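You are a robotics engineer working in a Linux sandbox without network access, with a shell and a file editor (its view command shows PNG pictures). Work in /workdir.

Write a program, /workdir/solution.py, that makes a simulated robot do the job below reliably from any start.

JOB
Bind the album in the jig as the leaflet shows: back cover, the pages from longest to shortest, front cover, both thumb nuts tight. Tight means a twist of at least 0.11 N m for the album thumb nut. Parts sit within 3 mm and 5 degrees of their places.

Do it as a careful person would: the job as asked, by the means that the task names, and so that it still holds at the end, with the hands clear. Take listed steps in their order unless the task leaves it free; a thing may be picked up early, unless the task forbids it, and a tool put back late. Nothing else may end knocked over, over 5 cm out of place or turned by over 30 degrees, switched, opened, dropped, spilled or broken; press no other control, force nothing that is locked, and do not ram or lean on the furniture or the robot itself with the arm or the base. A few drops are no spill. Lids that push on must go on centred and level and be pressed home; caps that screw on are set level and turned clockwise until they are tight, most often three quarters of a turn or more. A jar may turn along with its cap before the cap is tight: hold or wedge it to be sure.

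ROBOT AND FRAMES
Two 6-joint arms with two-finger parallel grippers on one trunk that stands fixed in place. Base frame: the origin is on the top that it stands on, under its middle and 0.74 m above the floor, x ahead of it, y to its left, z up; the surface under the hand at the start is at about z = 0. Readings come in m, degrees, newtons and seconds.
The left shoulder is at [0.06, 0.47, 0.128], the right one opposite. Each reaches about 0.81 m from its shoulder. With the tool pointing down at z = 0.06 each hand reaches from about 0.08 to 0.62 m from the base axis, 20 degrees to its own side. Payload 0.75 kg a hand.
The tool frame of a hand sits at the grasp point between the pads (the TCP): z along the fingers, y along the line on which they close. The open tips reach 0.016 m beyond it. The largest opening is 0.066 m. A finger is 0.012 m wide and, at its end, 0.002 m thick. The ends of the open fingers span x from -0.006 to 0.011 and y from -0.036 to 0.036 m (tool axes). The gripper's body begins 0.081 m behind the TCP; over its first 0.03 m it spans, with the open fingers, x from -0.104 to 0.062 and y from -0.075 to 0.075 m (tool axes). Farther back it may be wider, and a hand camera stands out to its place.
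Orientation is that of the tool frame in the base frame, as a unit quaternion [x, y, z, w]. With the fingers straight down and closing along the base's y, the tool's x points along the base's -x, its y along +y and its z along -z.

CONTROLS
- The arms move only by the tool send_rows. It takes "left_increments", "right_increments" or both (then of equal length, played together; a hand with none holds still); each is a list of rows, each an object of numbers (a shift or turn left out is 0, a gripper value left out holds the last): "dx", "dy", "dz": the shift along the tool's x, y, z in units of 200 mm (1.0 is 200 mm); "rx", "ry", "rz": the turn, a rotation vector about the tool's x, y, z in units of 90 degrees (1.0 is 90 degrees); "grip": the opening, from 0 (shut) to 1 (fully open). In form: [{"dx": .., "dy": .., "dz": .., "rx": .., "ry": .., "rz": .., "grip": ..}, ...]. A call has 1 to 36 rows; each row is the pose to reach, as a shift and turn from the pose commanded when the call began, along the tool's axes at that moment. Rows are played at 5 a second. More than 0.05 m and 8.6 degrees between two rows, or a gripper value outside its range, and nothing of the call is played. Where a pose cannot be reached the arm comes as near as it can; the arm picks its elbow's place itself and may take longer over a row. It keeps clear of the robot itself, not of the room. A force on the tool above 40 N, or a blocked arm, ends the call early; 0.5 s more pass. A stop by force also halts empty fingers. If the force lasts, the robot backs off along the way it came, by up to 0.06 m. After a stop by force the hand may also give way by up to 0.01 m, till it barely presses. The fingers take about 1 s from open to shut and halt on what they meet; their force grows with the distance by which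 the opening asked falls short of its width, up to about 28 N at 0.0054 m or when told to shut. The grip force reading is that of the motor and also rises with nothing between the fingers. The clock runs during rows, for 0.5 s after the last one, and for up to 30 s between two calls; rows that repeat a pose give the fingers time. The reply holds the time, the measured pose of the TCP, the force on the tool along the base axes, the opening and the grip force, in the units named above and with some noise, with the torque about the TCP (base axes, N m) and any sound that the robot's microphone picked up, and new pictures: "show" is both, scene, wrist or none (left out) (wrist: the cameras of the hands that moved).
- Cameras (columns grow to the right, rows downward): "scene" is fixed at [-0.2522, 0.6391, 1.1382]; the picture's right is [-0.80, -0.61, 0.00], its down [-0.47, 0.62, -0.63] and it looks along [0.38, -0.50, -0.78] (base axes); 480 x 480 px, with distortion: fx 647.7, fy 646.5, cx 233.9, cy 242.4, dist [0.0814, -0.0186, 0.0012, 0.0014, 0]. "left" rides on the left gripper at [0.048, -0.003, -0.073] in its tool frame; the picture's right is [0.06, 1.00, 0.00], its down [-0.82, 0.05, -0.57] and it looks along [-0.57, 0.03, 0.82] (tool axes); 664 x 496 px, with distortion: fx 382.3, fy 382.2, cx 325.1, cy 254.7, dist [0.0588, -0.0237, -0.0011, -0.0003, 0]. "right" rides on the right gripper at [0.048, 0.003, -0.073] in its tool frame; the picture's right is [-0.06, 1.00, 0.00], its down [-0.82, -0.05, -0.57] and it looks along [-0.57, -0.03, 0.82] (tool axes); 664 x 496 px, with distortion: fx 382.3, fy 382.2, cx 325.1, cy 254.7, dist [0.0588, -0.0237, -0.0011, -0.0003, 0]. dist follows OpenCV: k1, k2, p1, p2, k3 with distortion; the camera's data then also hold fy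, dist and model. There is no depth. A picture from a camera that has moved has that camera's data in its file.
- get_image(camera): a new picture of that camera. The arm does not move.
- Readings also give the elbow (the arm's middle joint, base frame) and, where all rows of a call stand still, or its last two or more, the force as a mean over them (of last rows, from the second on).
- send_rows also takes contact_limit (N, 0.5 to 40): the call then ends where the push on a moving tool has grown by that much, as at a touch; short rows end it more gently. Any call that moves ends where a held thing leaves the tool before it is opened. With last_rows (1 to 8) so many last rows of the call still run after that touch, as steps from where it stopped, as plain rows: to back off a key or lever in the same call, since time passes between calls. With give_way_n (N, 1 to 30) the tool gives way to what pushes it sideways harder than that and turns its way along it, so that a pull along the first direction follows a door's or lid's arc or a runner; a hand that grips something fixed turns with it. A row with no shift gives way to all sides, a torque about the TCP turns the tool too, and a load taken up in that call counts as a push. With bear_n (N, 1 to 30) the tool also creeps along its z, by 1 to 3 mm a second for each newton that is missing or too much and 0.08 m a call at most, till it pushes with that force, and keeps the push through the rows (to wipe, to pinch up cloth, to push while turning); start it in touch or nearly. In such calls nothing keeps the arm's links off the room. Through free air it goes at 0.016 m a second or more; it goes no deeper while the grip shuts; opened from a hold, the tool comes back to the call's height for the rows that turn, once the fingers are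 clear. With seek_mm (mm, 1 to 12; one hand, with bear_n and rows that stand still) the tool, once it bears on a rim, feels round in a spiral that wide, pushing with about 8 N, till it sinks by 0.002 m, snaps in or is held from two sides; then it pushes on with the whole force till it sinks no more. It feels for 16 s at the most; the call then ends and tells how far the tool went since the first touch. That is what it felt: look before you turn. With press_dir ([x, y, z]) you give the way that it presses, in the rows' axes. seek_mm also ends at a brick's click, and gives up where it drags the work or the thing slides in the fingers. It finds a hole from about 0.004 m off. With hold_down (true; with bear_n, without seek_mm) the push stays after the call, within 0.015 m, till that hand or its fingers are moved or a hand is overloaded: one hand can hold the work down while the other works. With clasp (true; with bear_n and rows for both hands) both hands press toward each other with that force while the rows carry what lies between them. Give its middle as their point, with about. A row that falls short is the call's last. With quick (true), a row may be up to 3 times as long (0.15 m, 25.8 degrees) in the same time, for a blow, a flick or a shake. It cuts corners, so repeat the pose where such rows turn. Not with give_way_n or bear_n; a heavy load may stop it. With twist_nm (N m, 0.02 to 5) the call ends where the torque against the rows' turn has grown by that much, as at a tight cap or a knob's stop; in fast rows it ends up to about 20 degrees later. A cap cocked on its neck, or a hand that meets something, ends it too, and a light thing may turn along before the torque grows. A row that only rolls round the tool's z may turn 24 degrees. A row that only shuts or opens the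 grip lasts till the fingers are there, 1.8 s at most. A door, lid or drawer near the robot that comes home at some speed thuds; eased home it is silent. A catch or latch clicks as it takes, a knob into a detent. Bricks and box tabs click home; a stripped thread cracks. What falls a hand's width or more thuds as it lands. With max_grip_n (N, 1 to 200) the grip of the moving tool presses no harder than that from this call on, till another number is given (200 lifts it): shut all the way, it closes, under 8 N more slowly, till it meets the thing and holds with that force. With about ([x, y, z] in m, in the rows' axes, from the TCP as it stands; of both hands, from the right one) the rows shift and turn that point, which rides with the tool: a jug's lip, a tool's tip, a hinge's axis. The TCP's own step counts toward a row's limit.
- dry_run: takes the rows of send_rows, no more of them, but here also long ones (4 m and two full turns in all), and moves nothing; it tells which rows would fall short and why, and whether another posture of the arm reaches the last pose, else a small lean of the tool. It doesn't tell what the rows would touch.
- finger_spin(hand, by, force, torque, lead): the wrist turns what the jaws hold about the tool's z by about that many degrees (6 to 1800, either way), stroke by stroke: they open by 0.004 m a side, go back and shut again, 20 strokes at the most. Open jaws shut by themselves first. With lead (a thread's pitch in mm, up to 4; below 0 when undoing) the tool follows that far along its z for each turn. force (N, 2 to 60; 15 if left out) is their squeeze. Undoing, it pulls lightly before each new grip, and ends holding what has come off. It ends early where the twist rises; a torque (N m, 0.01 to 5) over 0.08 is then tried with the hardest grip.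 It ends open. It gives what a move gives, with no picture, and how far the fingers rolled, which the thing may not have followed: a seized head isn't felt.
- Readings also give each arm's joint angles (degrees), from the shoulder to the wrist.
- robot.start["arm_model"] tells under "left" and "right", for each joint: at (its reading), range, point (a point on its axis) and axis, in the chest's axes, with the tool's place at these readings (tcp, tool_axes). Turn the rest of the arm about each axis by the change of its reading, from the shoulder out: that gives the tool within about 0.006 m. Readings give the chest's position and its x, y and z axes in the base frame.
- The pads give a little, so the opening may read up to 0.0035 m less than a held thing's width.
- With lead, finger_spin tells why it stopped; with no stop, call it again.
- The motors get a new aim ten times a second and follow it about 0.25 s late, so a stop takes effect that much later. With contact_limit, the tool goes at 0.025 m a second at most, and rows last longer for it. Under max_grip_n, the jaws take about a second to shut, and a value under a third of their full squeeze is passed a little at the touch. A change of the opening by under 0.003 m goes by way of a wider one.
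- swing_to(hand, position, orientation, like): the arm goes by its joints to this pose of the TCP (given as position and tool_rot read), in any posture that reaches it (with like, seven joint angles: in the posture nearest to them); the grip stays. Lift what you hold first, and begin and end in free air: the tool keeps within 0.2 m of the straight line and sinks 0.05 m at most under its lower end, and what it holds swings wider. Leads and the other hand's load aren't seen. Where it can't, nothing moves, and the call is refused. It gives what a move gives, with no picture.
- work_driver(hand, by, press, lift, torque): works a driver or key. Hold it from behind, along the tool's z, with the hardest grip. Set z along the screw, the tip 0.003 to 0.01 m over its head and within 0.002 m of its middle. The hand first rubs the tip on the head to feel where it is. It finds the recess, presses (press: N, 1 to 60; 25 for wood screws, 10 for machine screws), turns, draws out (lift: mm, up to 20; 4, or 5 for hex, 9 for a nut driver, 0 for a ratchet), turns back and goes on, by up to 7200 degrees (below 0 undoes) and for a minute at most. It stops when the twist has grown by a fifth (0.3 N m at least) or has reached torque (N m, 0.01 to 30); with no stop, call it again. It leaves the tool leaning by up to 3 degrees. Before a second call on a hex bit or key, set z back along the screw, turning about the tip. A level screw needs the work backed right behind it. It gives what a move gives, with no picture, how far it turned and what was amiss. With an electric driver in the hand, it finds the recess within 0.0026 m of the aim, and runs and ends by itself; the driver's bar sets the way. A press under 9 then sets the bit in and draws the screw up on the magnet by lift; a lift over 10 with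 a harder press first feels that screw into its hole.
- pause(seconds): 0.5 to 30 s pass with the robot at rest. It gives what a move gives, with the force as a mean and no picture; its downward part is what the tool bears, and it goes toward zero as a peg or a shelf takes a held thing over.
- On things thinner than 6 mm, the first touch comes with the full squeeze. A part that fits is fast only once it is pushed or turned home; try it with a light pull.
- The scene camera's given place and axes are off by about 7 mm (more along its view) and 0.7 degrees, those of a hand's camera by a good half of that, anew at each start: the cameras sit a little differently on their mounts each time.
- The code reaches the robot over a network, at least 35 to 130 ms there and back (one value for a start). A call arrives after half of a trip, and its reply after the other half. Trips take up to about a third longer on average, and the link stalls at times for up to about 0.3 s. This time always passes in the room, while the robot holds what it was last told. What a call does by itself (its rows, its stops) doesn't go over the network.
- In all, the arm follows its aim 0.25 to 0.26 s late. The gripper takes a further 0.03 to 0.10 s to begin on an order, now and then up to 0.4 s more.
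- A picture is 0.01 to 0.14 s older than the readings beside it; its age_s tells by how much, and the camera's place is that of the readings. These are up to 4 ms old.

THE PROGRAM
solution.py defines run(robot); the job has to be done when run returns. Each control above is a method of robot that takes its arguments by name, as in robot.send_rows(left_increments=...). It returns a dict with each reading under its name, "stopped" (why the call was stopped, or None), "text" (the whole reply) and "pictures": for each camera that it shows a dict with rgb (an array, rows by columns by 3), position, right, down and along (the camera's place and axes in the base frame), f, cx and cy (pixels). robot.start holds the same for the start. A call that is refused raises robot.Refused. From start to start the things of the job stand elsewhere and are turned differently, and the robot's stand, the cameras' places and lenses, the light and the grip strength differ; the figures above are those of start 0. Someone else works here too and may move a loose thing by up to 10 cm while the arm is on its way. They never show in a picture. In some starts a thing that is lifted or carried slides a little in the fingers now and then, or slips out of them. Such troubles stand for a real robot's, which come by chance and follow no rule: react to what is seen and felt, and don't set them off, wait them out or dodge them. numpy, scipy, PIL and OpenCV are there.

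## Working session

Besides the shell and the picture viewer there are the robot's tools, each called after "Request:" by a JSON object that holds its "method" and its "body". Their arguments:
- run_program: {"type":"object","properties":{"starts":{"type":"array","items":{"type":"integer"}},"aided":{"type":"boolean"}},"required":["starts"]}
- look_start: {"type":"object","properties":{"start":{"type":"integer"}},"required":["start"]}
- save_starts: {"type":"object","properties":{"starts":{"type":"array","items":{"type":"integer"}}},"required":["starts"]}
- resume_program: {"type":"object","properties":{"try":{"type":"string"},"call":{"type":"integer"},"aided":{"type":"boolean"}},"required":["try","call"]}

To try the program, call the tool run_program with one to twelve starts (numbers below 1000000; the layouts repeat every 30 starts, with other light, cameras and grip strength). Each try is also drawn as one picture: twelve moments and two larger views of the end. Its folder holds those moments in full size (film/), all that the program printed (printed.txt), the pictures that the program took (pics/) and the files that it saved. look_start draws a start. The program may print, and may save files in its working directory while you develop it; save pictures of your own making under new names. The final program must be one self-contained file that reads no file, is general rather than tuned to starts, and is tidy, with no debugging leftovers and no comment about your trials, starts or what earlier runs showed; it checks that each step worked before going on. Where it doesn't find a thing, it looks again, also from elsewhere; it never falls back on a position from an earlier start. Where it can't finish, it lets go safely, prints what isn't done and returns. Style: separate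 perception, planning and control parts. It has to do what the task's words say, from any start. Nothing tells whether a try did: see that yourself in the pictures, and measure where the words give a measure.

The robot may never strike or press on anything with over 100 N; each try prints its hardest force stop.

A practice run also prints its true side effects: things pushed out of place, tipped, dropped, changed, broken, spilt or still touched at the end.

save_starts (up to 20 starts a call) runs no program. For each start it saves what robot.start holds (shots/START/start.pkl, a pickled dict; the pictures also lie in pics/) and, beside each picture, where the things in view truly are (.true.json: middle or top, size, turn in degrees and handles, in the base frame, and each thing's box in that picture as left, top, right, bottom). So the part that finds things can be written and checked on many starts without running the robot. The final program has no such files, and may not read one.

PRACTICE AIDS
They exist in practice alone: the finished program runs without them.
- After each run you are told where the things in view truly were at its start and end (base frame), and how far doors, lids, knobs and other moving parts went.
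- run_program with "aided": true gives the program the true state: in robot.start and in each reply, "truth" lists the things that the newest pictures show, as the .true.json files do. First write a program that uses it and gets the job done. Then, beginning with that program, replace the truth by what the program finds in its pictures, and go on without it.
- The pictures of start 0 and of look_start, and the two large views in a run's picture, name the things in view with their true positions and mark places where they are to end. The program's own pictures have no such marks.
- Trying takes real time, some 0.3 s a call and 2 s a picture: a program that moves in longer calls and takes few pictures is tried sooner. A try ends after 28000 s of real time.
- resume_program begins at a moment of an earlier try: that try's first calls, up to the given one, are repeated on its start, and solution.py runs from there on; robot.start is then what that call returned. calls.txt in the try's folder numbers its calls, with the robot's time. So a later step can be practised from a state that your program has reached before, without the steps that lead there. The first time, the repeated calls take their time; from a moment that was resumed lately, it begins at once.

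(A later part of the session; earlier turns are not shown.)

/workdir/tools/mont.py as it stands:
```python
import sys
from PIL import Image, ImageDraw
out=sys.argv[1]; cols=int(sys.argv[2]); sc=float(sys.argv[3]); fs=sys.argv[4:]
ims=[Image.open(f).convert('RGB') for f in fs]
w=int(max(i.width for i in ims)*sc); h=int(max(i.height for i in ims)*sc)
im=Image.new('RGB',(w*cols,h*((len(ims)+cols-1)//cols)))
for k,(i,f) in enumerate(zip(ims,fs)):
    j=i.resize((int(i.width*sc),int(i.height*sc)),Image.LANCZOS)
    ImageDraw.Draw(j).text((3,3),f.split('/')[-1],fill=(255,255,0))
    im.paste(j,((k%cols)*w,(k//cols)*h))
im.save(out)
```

```bash
cd /workdir && cmp solution.py runs/050_start155/solution.py && echo same; cp -r src view/src_v10; cp solution.py view/solution_v10.py; cat src/70_job.py
```

```text
same


# ======================================================================================
# The job
# ======================================================================================

ATTEMPTS = 10
TIGHT = 0.11                # N m


class Binder:
    def __init__(self, robot):
        self.arms = {side: Arm(robot, side) for side in ("left", "right")}
        self.models = {side: arm.model for side, arm in self.arms.items()}
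        self.scene = Scene()
        self.heading = None         # of the album
        self.holder, self.way_back = None, None
        self.blocked = False        # whether the fingers did not get down to the last part
        self.to_do = self.scene.sheets + self.scene.nuts
        self.slips = dict.fromkeys(self.scene.nuts, 0)      # of the fingers on a nut that resists

    def use(self, side):
        """The arm of this side, with the other one out of its way."""
        self.arms["right" if side == "left" else "left"].park()
        return self.arms[side]

    # ---- looking ----

    def survey(self):
        shots = []
        for side in ("right", "left"):
            arm, taken = self.use(side), []
            for tool in survey_poses(side):
                arm.travel(tool)
                taken.append((arm.picture(), arm.q, arm.gap))
            arm.white = np.median([view.white() for view, _, _ in taken], 0)
            arm.model.mount = fit_fingers([(view, gap) for view, _, gap in taken], arm.model.mount)
            shots += [arm.shot(*entry) for entry in taken]
        self.scene.first_sight(shots)
        for thing in self.scene.things:
            any(thing.landmark or self.scene.find(shot, thing) for shot in shots)

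    def locate(self, thing):
        """Looks for a thing from one place after another, unless it is known where it is."""
        if thing.landmark:
            return
        near = next(at for at in (thing.glimpse, thing.pose, shift(x=0.25)) if at is not None)
        thing.glimpse = None
        for side, tool in search_poses(self.models, near[:3, 3]):
            arm = self.use(side)
            arm.travel(tool)
            if self.scene.find(arm.look(), thing):
                return
        raise Trouble(f"the {thing.name} is not found")

    def see(self, thing, shots, afresh=False):
        """Makes sure that one of the pictures shows a thing about where it was."""
        before = thing.pose
        if not any(thing.landmark and thing in self.scene.notice(shot, thing if afresh else None) for shot in shots):
            thing.lose()
            raise Trouble(f"the {thing.name} is not seen where it was")
        if distance(before, thing.pose) > 10 * MM:
            raise Trouble(f"the {thing.name} has moved")

    def see_loose(self, arm, thing):
        """Makes sure that a part that is to be picked up lies as it seemed to."""
        shot = arm.look()
        if thing.is_round and not self.scene.check_attitude(shot, thing):
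            raise Trouble(f"the {thing.name} lies another way than it seemed")
        self.see(thing, [shot])
        if thing.is_round and self.scene.post_under(thing) is not None:
            raise Trouble(f"the {thing.name} is on a post already")

    def see_album(self, arm, tool):
        """Measures the album with the empty hand, held as it will be for the next part."""
        scene = self.scene
        middle = scene.post_tips().mean(0) if len(scene.album.posts) else scene.album.pose[:3, 3]
        arm.travel(views_from(arm.model, raised(tool, VIEW_HEIGHT - tool[2, 3]), [middle], [(0.42, 0)])[0])
        self.see(scene.album, [arm.look()], afresh=True)

    def see_album_again(self, tools):
        """Checks on the album past the held part, from the first of these poses that shows it."""
        def shots():
            for tool in tools[:3]:
                if self.scene.album.landmark:
                    self.carry(tool)
                    yield self.see_held()

        self.see(self.scene.album, shots())

    def see_held(self):
        shot = self.holder.look()
        if not self.holder.holds() or not self.scene.check_held(shot):
            raise Trouble(f"the {self.scene.held.name} is not seen in the fingers")
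        return shot

    # ---- handling ----

    def pick(self, arm, thing, grip, spot=None):
        """Takes a thing up. It would be put back as it lay, unless another spot is given for that."""
        def tool():
            wanted = resting(thing, arm.model, grip.swing) @ grip.tool
            floor = thing.ground()[2, 3] if thing.is_round or lean_of(thing.pose) > 10 * DEG else 0.0
            return raised(wanted, max(0, floor - 1 * MM - lowest_tip(wanted, arm.gap)))

        def up():
            return -tool()[:3, 2] if thing.is_round else resting(thing, arm.model)[:3, 2]

        def above(height):
            return raised(tool(), height / up()[2], up())

        narrowest, widest = (2 * COLLAR_RADIUS, 2 * NUT_RADIUS) if thing.is_round else (SHEET_WIDTH, SHEET_WIDTH)
        arm.travel(above(max(70 * MM, CARRY_HEIGHT + FINGERTIP - tool()[2, 3])))
        self.see_loose(arm, thing)
        arm.move(above(28 * MM), 20 * MM)
        self.see_loose(arm, thing)
        if thing.is_round:
            arm.set_opening(NUT_OPENING)
        toppled = thing.is_round and not is_upright(thing.pose)
        way = UP if toppled else up()
        arm.line_up(raised(tool(), (14 if thing.is_round else 8) * MM / way[2], way), 1.5 * MM, way)
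        thing.tried.append(tool()[:3, 1])
        self.blocked = arm.lower(tool(), up=way) > (3 if toppled and not self.blocked else 7) * MM
        if self.blocked:
            arm.move(above(28 * MM), 15 * MM)
            thing.lose()
            raise Trouble(f"the fingers did not get down to the {thing.name}")
        lying = resting(thing, arm.model, grip.swing)
        held_at = inv(arm.tool()) @ lying
        held_at[1, 3] = 0
        self.holder, self.way_back = arm, (lying if spot is None else spot) @ inv(held_at)
        if spot is None and not self.scene.over_album(lying):
            thing.home = lying
        thing.lose()
        self.scene.held, self.scene.held_at = thing, held_at
        arm.set_opening(0)
        if not narrowest - 3.5 * MM < arm.gap < widest + 3 * MM:
            self.release()
            raise Trouble(f"the fingers did not close on the {thing.name}")
        thing.tried.clear()
        arm.rise(arm.tool()[2, 3] + 20 * MM)
        self.see_held()

    def carry(self, tool):
        """Travels with the held part, keeping its lowest corner above everything."""
        load = apply(self.holder.tool() @ self.scene.held_at, self.scene.held.corners())
        self.holder.travel(tool, max(FINGERTIP, self.holder.tool()[2, 3] - load[:, 2].min()))

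    def release(self):
        """Lets go and draws the hand up."""
        arm, thing = self.holder, self.scene.held
        thing.last_pose = arm.tool() @ self.scene.held_at
        self.holder, self.scene.held = None, None
        arm.withdraw(NUT_OPENING if thing.is_round else arm.FULL_OPENING)

    def put_back(self):
        """Takes the held part back to where it lay, if it is still between the fingers, and opens them."""
        arm, tool = self.holder, self.way_back
        arm.rest(1.0)
        if arm.holds():
            self.carry(raised(tool, max(70 * MM, CARRY_HEIGHT + FINGERTIP - tool[2, 3])))
            try:
                arm.move(raised(tool, 20 * MM), 20 * MM)
                arm.lower(raised(tool, 1 * MM))
            except Trouble as trouble:
                print(trouble)
        self.release()

    def recover(self):
        """Brings both hands back to open and empty."""
        if self.holder:
            self.put_back()
        for arm in self.arms.values():
            if arm.gap < arm.FULL_OPENING - 5 * MM:
                arm.withdraw(NUT_OPENING)

    # ---- the steps ----

    def stack(self, sheet):
        scene = self.scene
        self.locate(sheet)
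        if not self.is_seated(sheet):
            self.take_off(sheet)
            self.locate(scene.album)
            if self.heading is None:
                self.heading = plan_album(self.models, scene)
            grip = self.grip_for(sheet, self.place_of(sheet))
            arm = self.use(grip.side)
            self.see_album(arm, self.place_of(sheet) @ grip.tool)
            self.pick(arm, sheet, grip)
            self.lay_in(arm, sheet, grip.lean)
            self.release()
            scene.check_at(arm.look(), sheet, self.place_of(sheet))
            if not self.is_seated(sheet):
                sheet.lose()
                raise Trouble(f"the {sheet.name} does not seem to be seated")
        scene.put_on_top(sheet, self.place_of(sheet))

    def place_of(self, sheet):
        return sheet_place(self.scene, sheet, self.heading)

    def grip_for(self, part, place):
        grip = (plan_nut if part.is_round else plan_sheet)(self.models, self.scene, part, place)
        if not np.isfinite(grip.cost):
            part.lose()
            raise Trouble(f"no arm can take the {part.name} to its place")
        return grip

    def is_seated(self, sheet):
        """Whether a sheet lies so that it cannot but be in the jig, or round both posts."""
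        if not sheet.landmark or self.heading is None:
            return False
        off = unstep(inv(self.place_of(sheet)) @ sheet.pose)
        return (abs(off) < (spread(5, 3.5, 3.5, 4) if sheet.holes else spread(3.5, 1.8, 2.2, 3))).all()

    def take_off(self, part):
        """Takes a part that lies amiss on the album back to where it came from."""
        if self.scene.over_album(part.pose) and part.home is not None:
            grip = self.grip_for(part, part.home)
            arm = self.use(grip.side)
            self.pick(arm, part, grip, facing_out(arm.model, part.home[:3, 3]) if part.is_round else part.home)
            self.put_back()
            self.locate(part)

    def lay_in(self, arm, sheet, lean):
        """Lowers the held sheet into the jig or over the posts, to where it can be let go."""
        scene, entry = self.scene, entry_height(sheet)

        def wanted(height):
            return raised(tipped(self.place_of(sheet), lean), height - sheet.seat)

        def tool(height):
            return wanted(height) @ inv(scene.held_at)

        def follows(height):
            self.see_held()
            off = unstep(inv(wanted(height)) @ arm.tool() @ scene.held_at)
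            return off[2] < 2.5 * MM and np.linalg.norm(off[3:5]) < 4 * DEG

        for _ in range(3):
            marks = scene.post_tips() if sheet.holes else apply(scene.album.pose, box((-0.085, 0.085), [0], [entry]))
            beside = [(0.24, -0.55), (0.24, 0.55)]
            self.see_album_again(views_from(arm.model, tool(CARRY_HEIGHT + 5 * MM), marks, beside))
            end = release_height(sheet, inv(scene.held_at), lean)
            if end > entry - 1.5 * MM or np.isinf(strain(arm.model, tool(entry), tool(entry + 20 * MM), reserve=0.5)):
                raise Trouble(f"the {sheet.name} lies badly in the fingers")
            arm.move(tool(entry + 27 * MM))
            arm.lower(tool(entry + 13 * MM))
            self.see_held()
            arm.line_up(tool(entry + 3 * MM), 1.0 * MM)
            midway = max(entry - 6.5 * MM, end)
            arm.lower(tool(midway), 5 * MM)
            if follows(midway):
                arm.lower(tool(end), 9 * MM)
                return
            print(f"the {sheet.name} is caught; lifting it again")
            arm.rise(CARRY_HEIGHT + FINGERTIP)
            self.see_held()
        raise Trouble(f"the {sheet.name} does not go down")

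    def fasten(self, nut):
        scene = self.scene
        self.locate(scene.album)
        if nut not in scene.on_post:
            self.locate(nut)
            if is_upright(nut.pose) and scene.post_under(nut) is None:
                self.take_off(nut)
            for _ in range(3):
                if not is_upright(nut.pose):
                    self.turn_up(nut)
            if not is_upright(nut.pose):
                raise Trouble(f"the {nut.name} does not stand upright")
            if scene.post_under(nut) is None:
                self.set_on(nut)
            if scene.post_under(nut) is None:
                raise Trouble(f"the {nut.name} does not sit on a post")
            scene.on_post[nut] = scene.post_under(nut)
        self.tighten(nut)

    def turn_up(self, nut):
        """Turns a toppled nut from its head onto its side, or from its side or a slant onto its collar."""
        grip, spot = plan_righting(self.models, self.scene, nut, self.blocked)
        if np.isinf(grip.cost):
            grip, spot = plan_righting(self.models, self.scene, nut, not self.blocked)
        if np.isinf(grip.cost):
            nut.lose()
            raise Trouble(f"no arm can turn the {nut.name} upright")
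        self.pick(self.use(grip.side), nut, grip, spot)
        self.put_back()
        self.locate(nut)

    def set_on(self, nut):
        """Takes a nut and sets it on the tip of a post.

        It is let go there in any case: once the thread has caught, lifting the nut would lift the album."""
        scene = self.scene
        post = plan_post(self.models, scene, nut)
        grip = self.grip_for(nut, shift(*scene.post_tips()[post]))
        arm = self.use(grip.side)

        def place(height):
            """The nut's pose with its underside this high above the tip."""
            return raised(facing_out(arm.model, scene.post_tips()[post]), height)

        def tool(height):
            return place(height) @ pose(grip.tool[:3, :3]) @ shift(*-scene.held_at[:3, 3])

        self.see_album(arm, place(0) @ grip.tool)
        self.pick(arm, nut, grip)
        self.see_album_again(views_from(arm.model, tool(28 * MM), [scene.post_tips()[post]], [(0.2, 0), (0.3, 0)]))
        arm.move(tool(27 * MM))
        arm.lower(tool(13 * MM))
        self.see_held()
        if lean_of(grip.tool @ scene.held_at) > 7 * DEG:
            raise Trouble(f"the {nut.name} lies askew in the fingers")
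        arm.line_up(tool(2 * MM), 0.8 * MM)
        try:
            for _ in range(3):
                if arm.lower(tool(-5.5 * MM), 3 * MM) < 4 * MM:
                    break
        finally:
            self.release()
        scene.check_at(arm.look(), nut, place(-4 * MM))

    def see_on_post(self, arm, nut):
        """Measures a nut on its post; returns how far it is above its seat."""
        scene, shot = self.scene, arm.look()
        if nut not in scene.notice(shot, nut):
            nut.lose()
            scene.check_at(shot, nut, level(*scene.post_tips()[scene.on_post[nut]][:2], nut.seat + 3 * MM, 0))
        if scene.post_under(nut) != scene.on_post[nut]:
            del scene.on_post[nut]
            raise Trouble(f"the {nut.name} is not seen on its post")
        return nut.pose[2, 3] - nut.seat

    def reach_round(self, arm, nut):
        """Brings the open fingers round a nut on its post."""
        for _ in range(5):
            self.see_on_post(arm, nut)
            tool = screwing_pose(arm.model, nut.pose[:3, 3])
            off = unstep(inv(tool) @ arm.tool())
            if (abs(off) < spread(1.8, 2.5, 1.3, 10)).all():
                return
            arm.rise(tool[2, 3] + 18 * MM)
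            arm.line_up(raised(tool, 1 * MM), 1.2 * MM)
            arm.lower(tool)
        raise Trouble(f"the fingers do not get round the {nut.name}")

    def tighten(self, nut):
        """Screws a nut down stroke by stroke, and goes by the twist once it is near the cover."""
        scene = self.scene
        tip = scene.post_tips()[scene.on_post[nut]]
        side, cost = screwing_side(self.models, tip)
        if not np.isfinite(cost):
            raise Trouble(f"no arm reaches down to the {nut.name}")
        arm = self.use(side)
        arm.travel(raised(screwing_pose(arm.model, tip), 22 * MM))
        arm.set_opening(NUT_OPENING)
        idle = Stroke(arm)
        friction = [idle.turn_free(angle) for angle in np.arange(1, 6) * 50 * DEG]
        idle.turn_free(0)
        for _ in range(16):
            self.reach_round(arm, nut)
            stroke = Stroke(arm)
            arm.set_opening(0)
            if not abs(arm.gap - 2 * NUT_RADIUS) < 4 * MM:
                raise Trouble(f"the fingers did not close on the {nut.name}")
            if free_turn(nut) > 0 and not self.slips[nut]:
                friction.append(stroke.screw(min(free_turn(nut), STROKE)))
            wanted = TIGHT * max(1.8 * 0.9 ** self.slips[nut], 1.1)
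            twist = self.wind(stroke, np.median(friction), wanted)
            stroke.let_go()
            if twist > wanted:
                arm.withdraw(NUT_OPENING)
                return
            self.slips[nut] += twist > 0
            stroke.turn_free(0)
        raise Trouble(f"the {nut.name} does not get tight")

    def wind(self, stroke, friction, wanted):
        """Turns a nut until it takes the wanted twist or the fingers slip; returns that twist, or 0 if it runs free."""
        twists = [0.0]
        while stroke.angle < STROKE - 5 * DEG:
            twists.append(stroke.screw(15 * DEG) - friction)
            twist = max(np.mean(twists[-2:]), 0.75 * twists[-1])
            slipping = min(twists[-4:]) > TIGHT / 2 or twists[-2] > max(1.5 * TIGHT, twists[-1] + TIGHT)
            if twist > wanted or slipping or stroke.arm.gap < 2 * NUT_RADIUS - 2.2 * MM:
                return twist
        return 0.0

    def finish(self):
        for arm in self.arms.values():
            arm.park()

    def persist(self, action, *arguments):
        """Tries an action again and again, each time with open and empty hands; tells whether it worked."""
        for _ in range(ATTEMPTS):
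            try:
                self.recover()
                action(*arguments)
                return True
            except Trouble as trouble:
                print(trouble)
        return False

    def bind(self):
        if self.persist(self.survey):
            while self.to_do and self.persist(self.fasten if self.to_do[0].is_round else self.stack, self.to_do[0]):
                self.to_do.pop(0)
        self.persist(self.finish)
        if self.to_do:
            print("not done:", ", ".join(part.name for part in self.to_do))


def run(robot):
    Binder(robot).bind()
```

```bash
cd /workdir && ls runs/050_start155/pics | grep png | sed -n '60,76p' | tr '\n' ' '; echo; grep -c get_image <(head -315 runs/050_start155/calls.txt); ls runs/050_start155/pics | head -6
```

```text
328_right.png 333_right.png 338_left.png 341_left.png 344_left.png 354_left.png 363_left.png 366_left.png 369_left.png 380_left.png 392_left.png 396_left.png 399_left.png 402_left.png 411_left.png 415_left.png 423_left.png 
62
000_left.json
000_left.png
000_right.json
000_right.png
000_scene.json
000_scene.png
```

```bash
cd /workdir && R=runs/050_start155; python tools/mont.py view/slip155.png 3 0.6 $R/pics/344_left.png $R/pics/354_left.png $R/film/07_468s.png $R/pics/363_left.png $R/pics/369_left.png $R/pics/380_left.png
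```

```text
(no output)
```

View /workdir/view/slip155.png

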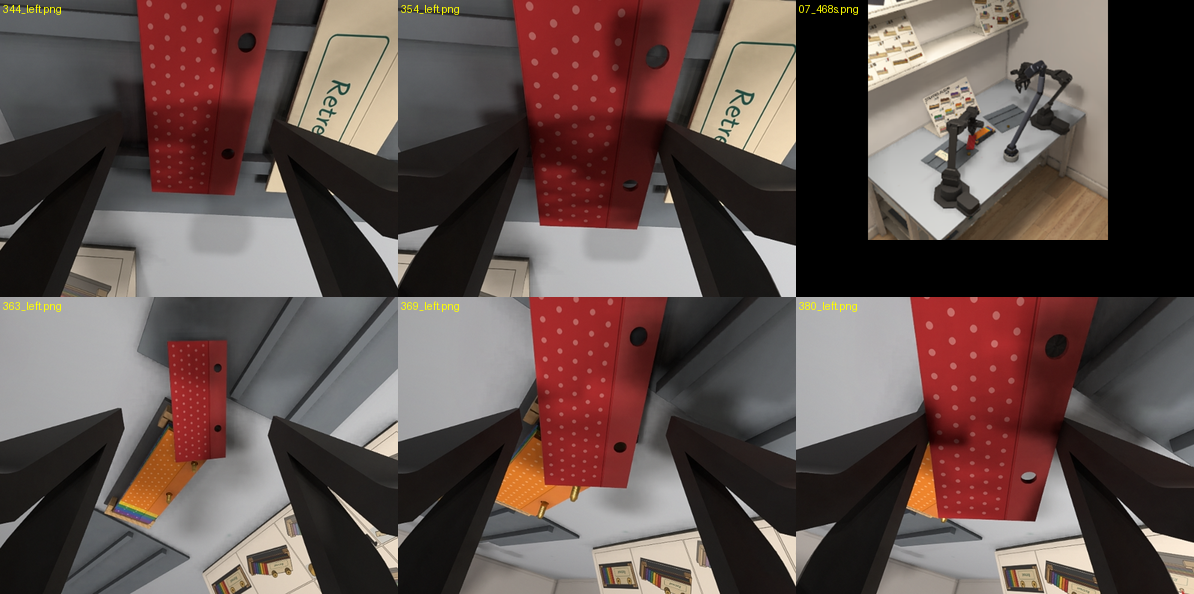

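Request:
{"method": "run_program", "body": {"starts": [158,159,160,161,162,163,164,165,166,167,168,169]}}

```text
start 158: the program ran to its end; ended at 1080 s after 791 calls; force stops 0; side effects: none; picture: runs/051_start158/film.png
truly, at the start (base frame, m): binding jig middle [0.335, -0.03, 0.013], turned -90.0 degrees; album back cover middle [0.358, 0.13, 0.034], turned -1.0 degrees; album page middle [0.388, -0.375, 0.018], turned -2.0 degrees; album page middle [0.392, -0.223, 0.018], turned -2.0 degrees; album page middle [0.362, 0.358, 0.018], turned -1.0 degrees; album page middle [0.386, -0.451, 0.018], turned -2.0 degrees; album page middle [0.39, -0.299, 0.018], turned -2.0 degrees; album page middle [0.359, 0.206, 0.018], turned -1.0 degrees; album front cover middle [0.361, 0.282, 0.018], turned -1.0 degrees; album thumb nut middle [0.277, -0.24, 0.013], turned 67.0 degrees; second album board middle [0.364, -0.336, 0.008], turned -92.0 degrees; first album board middle [0.335, 0.244, 0.008], turned -91.0 degrees; album leaflet middle [0.625, -0.03, 0.133], turned -90.0 degrees
truly, at the end (base frame, m): binding jig middle [0.335, -0.03, 0.013], turned -90.0 degrees; album back cover middle [0.335, -0.03, 0.04], turned -90.0 degrees; album page middle [0.335, -0.026, 0.028], turned -90.0 degrees; album page middle [0.335, -0.021, 0.031], turned -90.0 degrees; album page middle [0.335, -0.017, 0.034], turned -90.0 degrees; album page middle [0.334, -0.012, 0.037], turned -90.0 degrees; album page middle [0.336, -0.007, 0.04], turned -90.0 degrees; album page middle [0.335, -0.001, 0.043], turned -91.0 degrees; album front cover middle [0.335, 0.004, 0.046], turned -91.0 degrees; album thumb nut middle [0.355, 0.034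, 0.055], turned -127.0 degrees; album thumb nut middle [0.354, -0.026, 0.055], turned 50.0 degrees; second album board middle [0.364, -0.336, 0.008], turned -92.0 degrees; first album board middle [0.335, 0.244, 0.008], turned -91.0 degrees
the orange page is caught; lifting it again

start 159: the program ran to its end; ended at 932 s after 723 calls; force stops 0; side effects: none; picture: runs/051_start159/film.png
truly, at the start (base frame, m): binding jig middle [0.304, -0.087, 0.013], turned -54.0 degrees; album back cover middle [0.345, 0.111, 0.034], turned 1.0 degrees; album page middle [0.327, -0.411, 0.018], turned -4.0 degrees; album page middle [0.337, -0.259, 0.018], turned -4.0 degrees; album page middle [0.339, 0.339, 0.018], turned 1.0 degrees; album page middle [0.322, -0.487, 0.018], turned -4.0 degrees; album page middle [0.332, -0.335, 0.018], turned -4.0 degrees; album page middle [0.343, 0.187, 0.018], turned 1.0 degrees; album front cover middle [0.341, 0.263, 0.018], turned 1.0 degrees; album thumb nut middle [0.222, 0.146, 0.013], turned -89.0 degrees; album thumb nut middle [0.226, -0.298, 0.013], turned -48.0 degrees; first album board middle [0.317, 0.224, 0.008], turned -89.0 degrees; album leaflet middle [0.585, -0.086, 0.133], turned -89.0 degrees; second album board middle [0.305, -0.371, 0.008], turned -94.0 degrees
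truly, at the end (base frame, m): binding jig middle [0.304, -0.087, 0.013], turned -54.0 degrees; album back cover middle [0.304, -0.088, 0.04], turned -54.0 degrees; album page middle [0.302, -0.086, 0.028], turned -54.0 degrees; album page middle [0.299, -0.081, 0.031], turned -54.0 degrees; album page middle [0.295, -0.077, 0.034], turned -54.0 degrees; album page middle [0.293, -0.073, 0.037], turned -54.0 degrees; album page middle [0.29, -0.068, 0.04], turned -54.0 degrees; album page middle [0.286, -0.064, 0.043], turned -54.0 degrees; album front cover middle [0.284, -0.059, 0.046], turned -54.0 degrees; album thumb nut middle [0.282, -0.025, 0.055], turned -115.0 degrees; album thumb nut middle [0.317, -0.073, 0.055], turned -65.0 degrees; second album board middle [0.305, -0.371, 0.008], turned -94.0 degrees; first album board middle [0.317, 0.224, 0.008], turned -89.0 degrees

start 160: the program ran to its end; ended at 975 s after 725 calls; force stops 0; side effects: none; picture: runs/051_start160/film.png
truly, at the start (base frame, m): binding jig middle [0.271, -0.016, 0.013], turned -124.0 degrees; album back cover middle [0.349, 0.164, 0.034], turned 8.0 degrees; album page middle [0.341, -0.374, 0.018], turned -5.0 degrees; album page middle [0.354, -0.223, 0.018], turned -5.0 degrees; album page middle [0.318, 0.39, 0.018], turned 8.0 degrees; album page middle [0.335, -0.45, 0.018], turned -5.0 degrees; album page middle [0.347, -0.299, 0.018], turned -5.0 degrees; album page middle [0.339, 0.239, 0.018], turned 8.0 degrees; album front cover middle [0.328, 0.314, 0.018], turned 8.0 degrees; album thumb nut middle [0.223, 0.185, 0.013], turned -82.0 degrees; album thumb nut middle [0.229, -0.251, 0.013], turned -95.0 degrees; second album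 board middle [0.319, -0.334, 0.008], turned -95.0 degrees; first album board middle [0.309, 0.273, 0.008], turned -82.0 degrees; album leaflet middle [0.58, -0.037, 0.133], turned -92.0 degrees
truly, at the end (base frame, m): binding jig middle [0.271, -0.016, 0.013], turned -124.0 degrees; album back cover middle [0.271, -0.016, 0.04], turned -125.0 degrees; album page middle [0.273, -0.012, 0.028], turned -125.0 degrees; album page middle [0.275, -0.009, 0.031], turned -125.0 degrees; album page middle [0.279, -0.005, 0.034], turned -124.0 degrees; album page middle [0.282, -0.001, 0.037], turned -125.0 degrees; album page middle [0.284, 0.003, 0.04], turned -125.0 degrees; album page middle [0.288, 0.008, 0.043], turned -125.0 degrees; album front cover middle [0.291, 0.012, 0.046], turned -125.0 degrees; album thumb nut middle [0.323, 0.026, 0.055], turned -100.0 degrees; album thumb nut middle [0.289, -0.024, 0.055], turned -97.0 degrees; second album board middle [0.319, -0.334, 0.008], turned -95.0 degrees; first album board middle [0.309, 0.273, 0.008], turned -82.0 degrees

start 161: the program ran to its end; ended at 885 s after 689 calls; force stops 0; side effects: none; picture: runs/051_start161/film.png
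truly, at the start (base frame, m): binding jig middle [0.354, -0.04, 0.013], turned 5.0 degrees; album back cover middle [0.386, 0.099, 0.034], turned -2.0 degrees; album page middle [0.383, -0.42, 0.018], turned -6.0 degrees; album page middle [0.399, -0.269, 0.018], turned -6.0 degrees; album page middle [0.396, 0.326, 0.018], turned -2.0 degrees; album page middle [0.375, -0.496, 0.018], turned -6.0 degrees; album page middle [0.391, -0.345, 0.018], turned -6.0 degrees; album page middle [0.389, 0.174, 0.018], turned -2.0 degrees; album front cover middle [0.392, 0.25, 0.018], turned -2.0 degrees; album thumb nut middle [0.266, 0.142, 0.013], turned -92.0 degrees; album thumb nut middle [0.274, -0.294, 0.013], turned -96.0 degrees; second album board middle [0.363, -0.38, 0.008], turned -96.0 degrees; first album board middle [0.366, 0.213, 0.008], turned -92.0 degrees; album leaflet middle [0.627, -0.063, 0.133], turned -88.0 degrees
truly, at the end (base frame, m): binding jig middle [0.354, -0.04, 0.013], turned 5.0 degrees; album back cover middle [0.354, -0.04, 0.04], turned 5.0 degrees; album page middle [0.351, -0.04, 0.028], turned 5.0 degrees; album page middle [0.346, -0.041, 0.031], turned 4.0 degrees; album page middle [0.341, -0.041, 0.034], turned 4.0 degrees; album page middle [0.336, -0.041, 0.037], turned 5.0 degrees; album page middle [0.331, -0.042, 0.04], turned 5.0 degrees; album page middle [0.326, -0.042, 0.043], turned 5.0 degrees; album front cover middle [0.321, -0.043, 0.046], turned 5.0 degrees; album thumb nut middle [0.289, -0.026, 0.055], turned -122.0 degrees; album thumb nut middle [0.348, -0.021, 0.055], turned -96.0 degrees; second album board middle [0.363, -0.38, 0.008], turned -96.0 degrees; first album board middle [0.366, 0.213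, 0.008], turned -92.0 degrees

start 162: the program ran to its end; ended at 967 s after 711 calls; force stops 0; side effects: none; picture: runs/051_start162/film.png
truly, at the start (base frame, m): binding jig middle [0.285, -0.03, 0.013], turned -90.0 degrees; album back cover middle [0.316, 0.16, 0.034], turned -8.0 degrees; album page middle [0.307, -0.358, 0.018], turned -4.0 degrees; album page middle [0.318, -0.207, 0.018], turned -4.0 degrees; album page middle [0.35, 0.385, 0.018], turned -8.0 degrees; album page middle [0.302, -0.434, 0.018], turned -4.0 degrees; album page middle [0.313, -0.282, 0.018], turned -4.0 degrees; album page middle [0.327, 0.235, 0.018], turned -8.0 degrees; album front cover middle [0.339, 0.31, 0.018], turned -8.0 degrees; album thumb nut middle [0.197, 0.196, 0.013], turned -178.0 degrees; album thumb nut middle [0.194, -0.236, 0.013], turned -94.0 degrees; second album board middle [0.285, -0.319, 0.008], turned -94.0 degrees; first album board middle [0.308, 0.276, 0.008], turned -98.0 degrees; album leaflet middle [0.578, -0.051, 0.133], turned -88.0 degrees
truly, at the end (base frame, m): binding jig middle [0.285, -0.03, 0.013], turned -90.0 degrees; album back cover middle [0.286, -0.029, 0.04], turned -90.0 degrees; album page middle [0.285, -0.026, 0.028], turned -90.0 degrees; album page middle [0.285, -0.021, 0.031], turned -90.0 degrees; album page middle [0.286, -0.017, 0.034], turned -89.0 degrees; album page middle [0.285, -0.011, 0.037], turned -90.0 degrees; album page middle [0.285, -0.006, 0.04], turned -90.0 degrees; album page middle [0.286, 0.0, 0.043], turned -90.0 degrees; album front cover middle [0.286, 0.005, 0.046], turned -91.0 degrees; album thumb nut middle [0.305, 0.035, 0.055], turned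 156.0 degrees; album thumb nut middle [0.305, -0.025, 0.055], turned -133.0 degrees; second album board middle [0.285, -0.319, 0.008], turned -94.0 degrees; first album board middle [0.308, 0.276, 0.008], turned -98.0 degrees

start 163: the program ran to its end; ended at 929 s after 677 calls; force stops 0; side effects: none; picture: runs/051_start163/film.png
truly, at the start (base frame, m): binding jig middle [0.298, -0.012, 0.013], turned -19.0 degrees; album back cover middle [0.35, 0.137, 0.034], turned 3.0 degrees; album page middle [0.325, -0.355, 0.018], turned -9.0 degrees; album page middle [0.35, -0.205, 0.018], turned -9.0 degrees; album page middle [0.338, 0.365, 0.018], turned 3.0 degrees; album page middle [0.313, -0.43, 0.018], turned -9.0 degrees; album page middle [0.338, -0.28, 0.018], turned -9.0 degrees; album page middle [0.346, 0.213, 0.018], turned 3.0 degrees; album front cover middle [0.342, 0.289, 0.018], turned 3.0 degrees; album thumb nut middle [0.226, 0.168, 0.013], turned -87.0 degrees; album thumb nut middle [0.223, -0.223, 0.013], turned -99.0 degrees; first album board middle [0.319, 0.25, 0.008], turned -87.0 degrees; second album board middle [0.307, -0.314, 0.008], turned -99.0 degrees; album leaflet middle [0.582, -0.049, 0.133], turned -88.0 degrees
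truly, at the end (base frame, m): binding jig middle [0.298, -0.012, 0.013], turned -19.0 degrees; album back cover middle [0.298, -0.012, 0.04], turned -19.0 degrees; album page middle [0.295, -0.011, 0.028], turned -19.0 degrees; album page middle [0.29, -0.01, 0.031], turned -19.0 degrees; album page middle [0.286, -0.007, 0.034], turned -19.0 degrees; album page middle [0.281, -0.006, 0.037], turned -19.0 degrees; album page middle [0.277, -0.004, 0.04], turned -19.0 degrees; album page middle [0.271, -0.003, 0.043], turned -19.0 degrees; album front cover middle [0.266, -0.002, 0.046], turned -19.0 degrees; album thumb nut middle [0.301, 0.007, 0.055], turned -112.0 degrees; album thumb nut middle [0.244, 0.026, 0.055], turned -113.0 degrees; second album board middle [0.307, -0.314, 0.008], turned -99.0 degrees; first album board middle [0.319, 0.25, 0.008], turned -87.0 degrees

start 164: the program ran to its end; ended at 971 s after 730 calls; force stops 0; side effects: none; picture: runs/051_start164/film.png
truly, at the start (base frame, m): binding jig middle [0.285, -0.03, 0.013], turned -90.0 degrees; album back cover middle [0.307, 0.16, 0.034], turned -10.0 degrees; album page middle [0.316, -0.361, 0.018], turned 8.0 degrees; album page middle [0.296, -0.21, 0.018], turned 8.0 degrees; album page middle [0.346, 0.384, 0.018], turned -10.0 degrees; album page middle [0.327, -0.436, 0.018], turned 8.0 degrees; album page middle [0.306, -0.285, 0.018], turned 8.0 degrees; album page middle [0.32, 0.235, 0.018], turned -10.0 degrees; album front cover middle [0.333, 0.309, 0.018], turned -10.0 degrees; album thumb nut middle [0.194, 0.218, 0.013], turned -100.0 degrees; album thumb nut middle [0.165, -0.248, 0.013], turned 39.0 degrees; second album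 board middle [0.286, -0.326, 0.008], turned -82.0 degrees; album leaflet middle [0.582, -0.027, 0.133], turned -88.0 degrees; first album board middle [0.302, 0.276, 0.008], turned -100.0 degrees
truly, at the end (base frame, m): binding jig middle [0.285, -0.03, 0.013], turned -90.0 degrees; album back cover middle [0.285, -0.03, 0.04], turned -90.0 degrees; album page middle [0.286, -0.025, 0.028], turned -90.0 degrees; album page middle [0.285, -0.021, 0.031], turned -91.0 degrees; album page middle [0.286, -0.017, 0.034], turned -90.0 degrees; album page middle [0.285, -0.011, 0.037], turned -90.0 degrees; album page middle [0.286, -0.007, 0.04], turned -91.0 degrees; album page middle [0.286, -0.002, 0.043], turned -91.0 degrees; album front cover middle [0.285, 0.004, 0.046], turned -91.0 degrees; album thumb nut middle [0.305, 0.034, 0.055], turned -125.0 degrees; album thumb nut middle [0.304, -0.026, 0.055], turned 13.0 degrees; second album board middle [0.286, -0.326, 0.008], turned -82.0 degrees; first album board middle [0.302, 0.276, 0.008], turned -100.0 degrees

start 165: the program ran to its end; ended at 1168 s after 847 calls; force stops 0; side effects: none; picture: runs/051_start165/film.png
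truly, at the start (base frame, m): binding jig middle [0.335, -0.08, 0.013], turned -90.0 degrees; album back cover middle [0.346, 0.093, 0.034], turned -8.0 degrees; album page middle [0.359, -0.396, 0.018], turned 1.0 degrees; album page middle [0.358, -0.244, 0.018], turned 1.0 degrees; album page middle [0.378, 0.318, 0.018], turned -8.0 degrees; album page middle [0.36, -0.472, 0.018], turned 1.0 degrees; album page middle [0.359, -0.32, 0.018], turned 1.0 degrees; album page middle [0.356, 0.168, 0.018], turned -8.0 degrees; album front cover middle [0.367, 0.243, 0.018], turned -8.0 degrees; album thumb nut middle [0.218, 0.156, 0.013], turned -27.0 degrees; album thumb nut middle [0.236, -0.283, 0.013], turned -89.0 degrees; first album board middle [0.337, 0.209, 0.008], turned -98.0 degrees; album leaflet middle [0.613, -0.069, 0.133], turned -87.0 degrees; second album board middle [0.334, -0.358, 0.008], turned -89.0 degrees
truly, at the end (base frame, m): binding jig middle [0.334, -0.081, 0.013], turned -90.0 degrees; album back cover middle [0.334, -0.081, 0.04], turned -90.0 degrees; album page middle [0.335, -0.077, 0.028], turned -90.0 degrees; album page middle [0.334, -0.073, 0.031], turned -90.0 degrees; album page middle [0.335, -0.067, 0.034], turned -90.0 degrees; album page middle [0.335, -0.062, 0.037], turned -89.0 degrees; album page middle [0.335, -0.057, 0.04], turned -89.0 degrees; album page middle [0.335, -0.052, 0.043], turned -90.0 degrees; album front cover middle [0.335, -0.047, 0.046], turned -90.0 degrees; album thumb nut middle [0.353, -0.017, 0.055], turned -50.0 degrees; album thumb nut middle [0.353, -0.077, 0.055], turned -105.0 degrees; second album board middle [0.334, -0.358, 0.008], turned -89.0 degrees; first album board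 middle [0.337, 0.209, 0.008], turned -98.0 degrees
the back cover is not seen in the fingers

start 166: the program ran to its end; ended at 977 s after 737 calls; force stops 0; side effects: none; picture: runs/051_start166/film.png
truly, at the start (base frame, m): binding jig middle [0.285, -0.03, 0.013], turned -90.0 degrees; album back cover middle [0.311, 0.156, 0.034], turned -12.0 degrees; album page middle [0.315, -0.378, 0.018], turned -17.0 degrees; album page middle [0.358, -0.232, 0.018], turned -17.0 degrees; album page middle [0.359, 0.378, 0.018], turned -12.0 degrees; album page middle [0.293, -0.451, 0.018], turned -17.0 degrees; album page middle [0.337, -0.305, 0.018], turned -17.0 degrees; album page middle [0.327, 0.23, 0.018], turned -12.0 degrees; album front cover middle [0.343, 0.304, 0.018], turned -12.0 degrees; album thumb nut middle [0.2, 0.219, 0.013], turned -102.0 degrees; album thumb nut middle [0.23, -0.234, 0.013], turned -107.0 degrees; first album board middle [0.311, 0.272, 0.008], turned -102.0 degrees; album leaflet middle [0.581, -0.01, 0.133], turned -89.0 degrees; second album board middle [0.302, -0.334, 0.008], turned -107.0 degrees
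truly, at the end (base frame, m): binding jig middle [0.285, -0.03, 0.013], turned -90.0 degrees; album back cover middle [0.285, -0.03, 0.04], turned -91.0 degrees; album page middle [0.286, -0.026, 0.028], turned -90.0 degrees; album page middle [0.286, -0.021, 0.031], turned -90.0 degrees; album page middle [0.286, -0.016, 0.034], turned -90.0 degrees; album page middle [0.286, -0.011, 0.037], turned -91.0 degrees; album page middle [0.286, -0.006, 0.04], turned -91.0 degrees; album page middle [0.286, -0.001, 0.043], turned -91.0 degrees; album front cover middle [0.286, 0.005, 0.046], turned -91.0 degrees; album thumb nut middle [0.305, 0.034, 0.055], turned -126.0 degrees; album thumb nut middle [0.304, -0.026, 0.055], turned -122.0 degrees; second album board middle [0.302, -0.334, 0.008], turned -107.0 degrees; first album board middle [0.311, 0.272, 0.008], turned -102.0 degrees
the back cover is caught; lifting it again

start 167: the program ran to its end; ended at 1024 s after 725 calls; force stops 0; side effects: none; picture: runs/051_start167/film.png
truly, at the start (base frame, m): binding jig middle [0.283, 0.037, 0.013], turned -173.0 degrees; album back cover middle [0.305, 0.151, 0.034], turned -2.0 degrees; album page middle [0.309, -0.349, 0.018], turned 3.0 degrees; album page middle [0.301, -0.197, 0.018], turned 3.0 degrees; album page middle [0.313, 0.379, 0.018], turned -2.0 degrees; album page middle [0.313, -0.425, 0.018], turned 3.0 degrees; album page middle [0.305, -0.273, 0.018], turned 3.0 degrees; album page middle [0.307, 0.227, 0.018], turned -2.0 degrees; album front cover middle [0.31, 0.303, 0.018], turned -2.0 degrees; album thumb nut middle [0.184, 0.194, 0.013], turned -92.0 degrees; album thumb nut middle [0.181, -0.241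, 0.013], turned -87.0 degrees; second album board middle [0.282, -0.312, 0.008], turned -87.0 degrees; first album board middle [0.284, 0.266, 0.008], turned -92.0 degrees; album leaflet middle [0.575, -0.027, 0.133], turned -91.0 degrees
truly, at the end (base frame, m): binding jig middle [0.283, 0.037, 0.013], turned -173.0 degrees; album back cover middle [0.283, 0.038, 0.04], turned -173.0 degrees; album page middle [0.288, 0.039, 0.028], turned -174.0 degrees; album page middle [0.292, 0.04, 0.031], turned -174.0 degrees; album page middle [0.297, 0.04, 0.034], turned -174.0 degrees; album page middle [0.302, 0.041, 0.037], turned -173.0 degrees; album page middle [0.306, 0.041, 0.04], turned -173.0 degrees; album page middle [0.311, 0.042, 0.043], turned -172.0 degrees; album front cover middle [0.317, 0.042, 0.046], turned -172.0 degrees; album thumb nut middle [0.349, 0.027, 0.055], turned -109.0 degrees; album thumb nut middle [0.29, 0.019, 0.055], turned -122.0 degrees; second album board middle [0.282, -0.312, 0.008], turned -87.0 degrees; first album board middle [0.284, 0.266, 0.008], turned -92.0 degrees

start 168: the program ran to its end; ended at 909 s after 687 calls; force stops 0; side effects: none; picture: runs/051_start168/film.png
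truly, at the start (base frame, m): binding jig middle [0.335, 0.07, 0.013], turned -90.0 degrees; album back cover middle [0.361, 0.232, 0.034], turned -2.0 degrees; album page middle [0.348, -0.261, 0.018], turned -12.0 degrees; album page middle [0.38, -0.112, 0.018], turned -12.0 degrees; album page middle [0.367, 0.459, 0.018], turned -2.0 degrees; album page middle [0.333, -0.335, 0.018], turned -12.0 degrees; album page middle [0.364, -0.186, 0.018], turned -12.0 degrees; album page middle [0.363, 0.307, 0.018], turned -2.0 degrees; album front cover middle [0.365, 0.383, 0.018], turned -2.0 degrees; album thumb nut middle [0.24, 0.273, 0.013], turned -92.0 degrees; album thumb nut middle [0.253, -0.124, 0.013], turned -102.0 degrees; second album board middle [0.332, -0.218, 0.008], turned -102.0 degrees; album leaflet middle [0.635, 0.052, 0.133], turned -91.0 degrees; first album board middle [0.339, 0.346, 0.008], turned -92.0 degrees
truly, at the end (base frame, m): binding jig middle [0.335, 0.07, 0.013], turned -90.0 degrees; album back cover middle [0.336, 0.069, 0.04], turned -90.0 degrees; album page middle [0.335, 0.074, 0.028], turned -90.0 degrees; album page middle [0.336, 0.079, 0.031], turned -90.0 degrees; album page middle [0.335, 0.084, 0.034], turned -90.0 degrees; album page middle [0.336, 0.088, 0.037], turned -90.0 degrees; album page middle [0.335, 0.093, 0.04], turned -90.0 degrees; album page middle [0.335, 0.099, 0.043], turned -90.0 degrees; album front cover middle [0.335, 0.104, 0.046], turned -90.0 degrees; album thumb nut middle [0.355, 0.073, 0.055], turned -129.0 degrees; album thumb nut middle [0.355, 0.133, 0.055], turned -103.0 degrees; first album board middle [0.339, 0.346, 0.008], turned -92.0 degrees; second album board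 middle [0.332, -0.218, 0.008], turned -102.0 degrees

start 169: the program ran to its end; ended at 989 s after 758 calls; force stops 0; side effects: none; picture: runs/051_start169/film.png
truly, at the start (base frame, m): binding jig middle [0.285, -0.08, 0.013], turned -90.0 degrees; album back cover middle [0.31, 0.097, 0.034], turned -6.0 degrees; album page middle [0.324, -0.398, 0.018], turned -4.0 degrees; album page middle [0.334, -0.246, 0.018], turned -4.0 degrees; album page middle [0.335, 0.323, 0.018], turned -6.0 degrees; album page middle [0.319, -0.473, 0.018], turned -4.0 degrees; album page middle [0.329, -0.322, 0.018], turned -4.0 degrees; album page middle [0.318, 0.172, 0.018], turned -6.0 degrees; album front cover middle [0.326, 0.248, 0.018], turned -6.0 degrees; album thumb nut middle [0.193, 0.148, 0.013], turned -96.0 degrees; album thumb nut middle [0.21, -0.276, 0.013], turned -94.0 degrees; first album board middle [0.297, 0.213, 0.008], turned -96.0 degrees; album leaflet middle [0.567, -0.065, 0.133], turned -87.0 degrees; second album board middle [0.302, -0.358, 0.008], turned -94.0 degrees
truly, at the end (base frame, m): binding jig middle [0.285, -0.08, 0.013], turned -90.0 degrees; album back cover middle [0.285, -0.08, 0.04], turned -90.0 degrees; album page middle [0.284, -0.076, 0.028], turned -90.0 degrees; album page middle [0.285, -0.071, 0.031], turned -90.0 degrees; album page middle [0.285, -0.066, 0.034], turned -90.0 degrees; album page middle [0.285, -0.061, 0.037], turned -90.0 degrees; album page middle [0.285, -0.057, 0.04], turned -89.0 degrees; album page middle [0.286, -0.052, 0.043], turned -90.0 degrees; album front cover middle [0.285, -0.046, 0.046], turned -90.0 degrees; album thumb nut middle [0.304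, -0.016, 0.055], turned -122.0 degrees; album thumb nut middle [0.304, -0.076, 0.055], turned -102.0 degrees; second album board middle [0.302, -0.358, 0.008], turned -94.0 degrees; first album board middle [0.297, 0.213, 0.008], turned -96.0 degrees
the back cover is caught; lifting it again
the back cover is caught; lifting it again
```

```bash
cd /workdir && R=runs/051_start165; ls $R/pics | grep png | sed -n '4,45p' | tr '\n' ' '; python tools/mont.py view/slip165.png 6 0.32 $(ls $R/pics/*.png | sed -n '14,43p')
```

```text
005_right.png 009_right.png 013_right.png 017_right.png 021_right.png 026_left.png 030_left.png 034_left.png 038_left.png 042_left.png 046_left.png 052_left.png 055_left.png 066_left.png 074_left.png 078_left.png 083_left.png 087_left.png 097_left.png 103_left.png 111_left.png 123_left.png 130_left.png 137_right.png 141_right.png 144_right.png 154_right.png 158_right.png 166_right.png 173_right.png 182_right.png 186_right.png 189_right.png 192_right.png 202_right.png 206_right.png 213_right.png 221_right.png 228_right.png 232_left.png 235_left.png 239_left.png 
```

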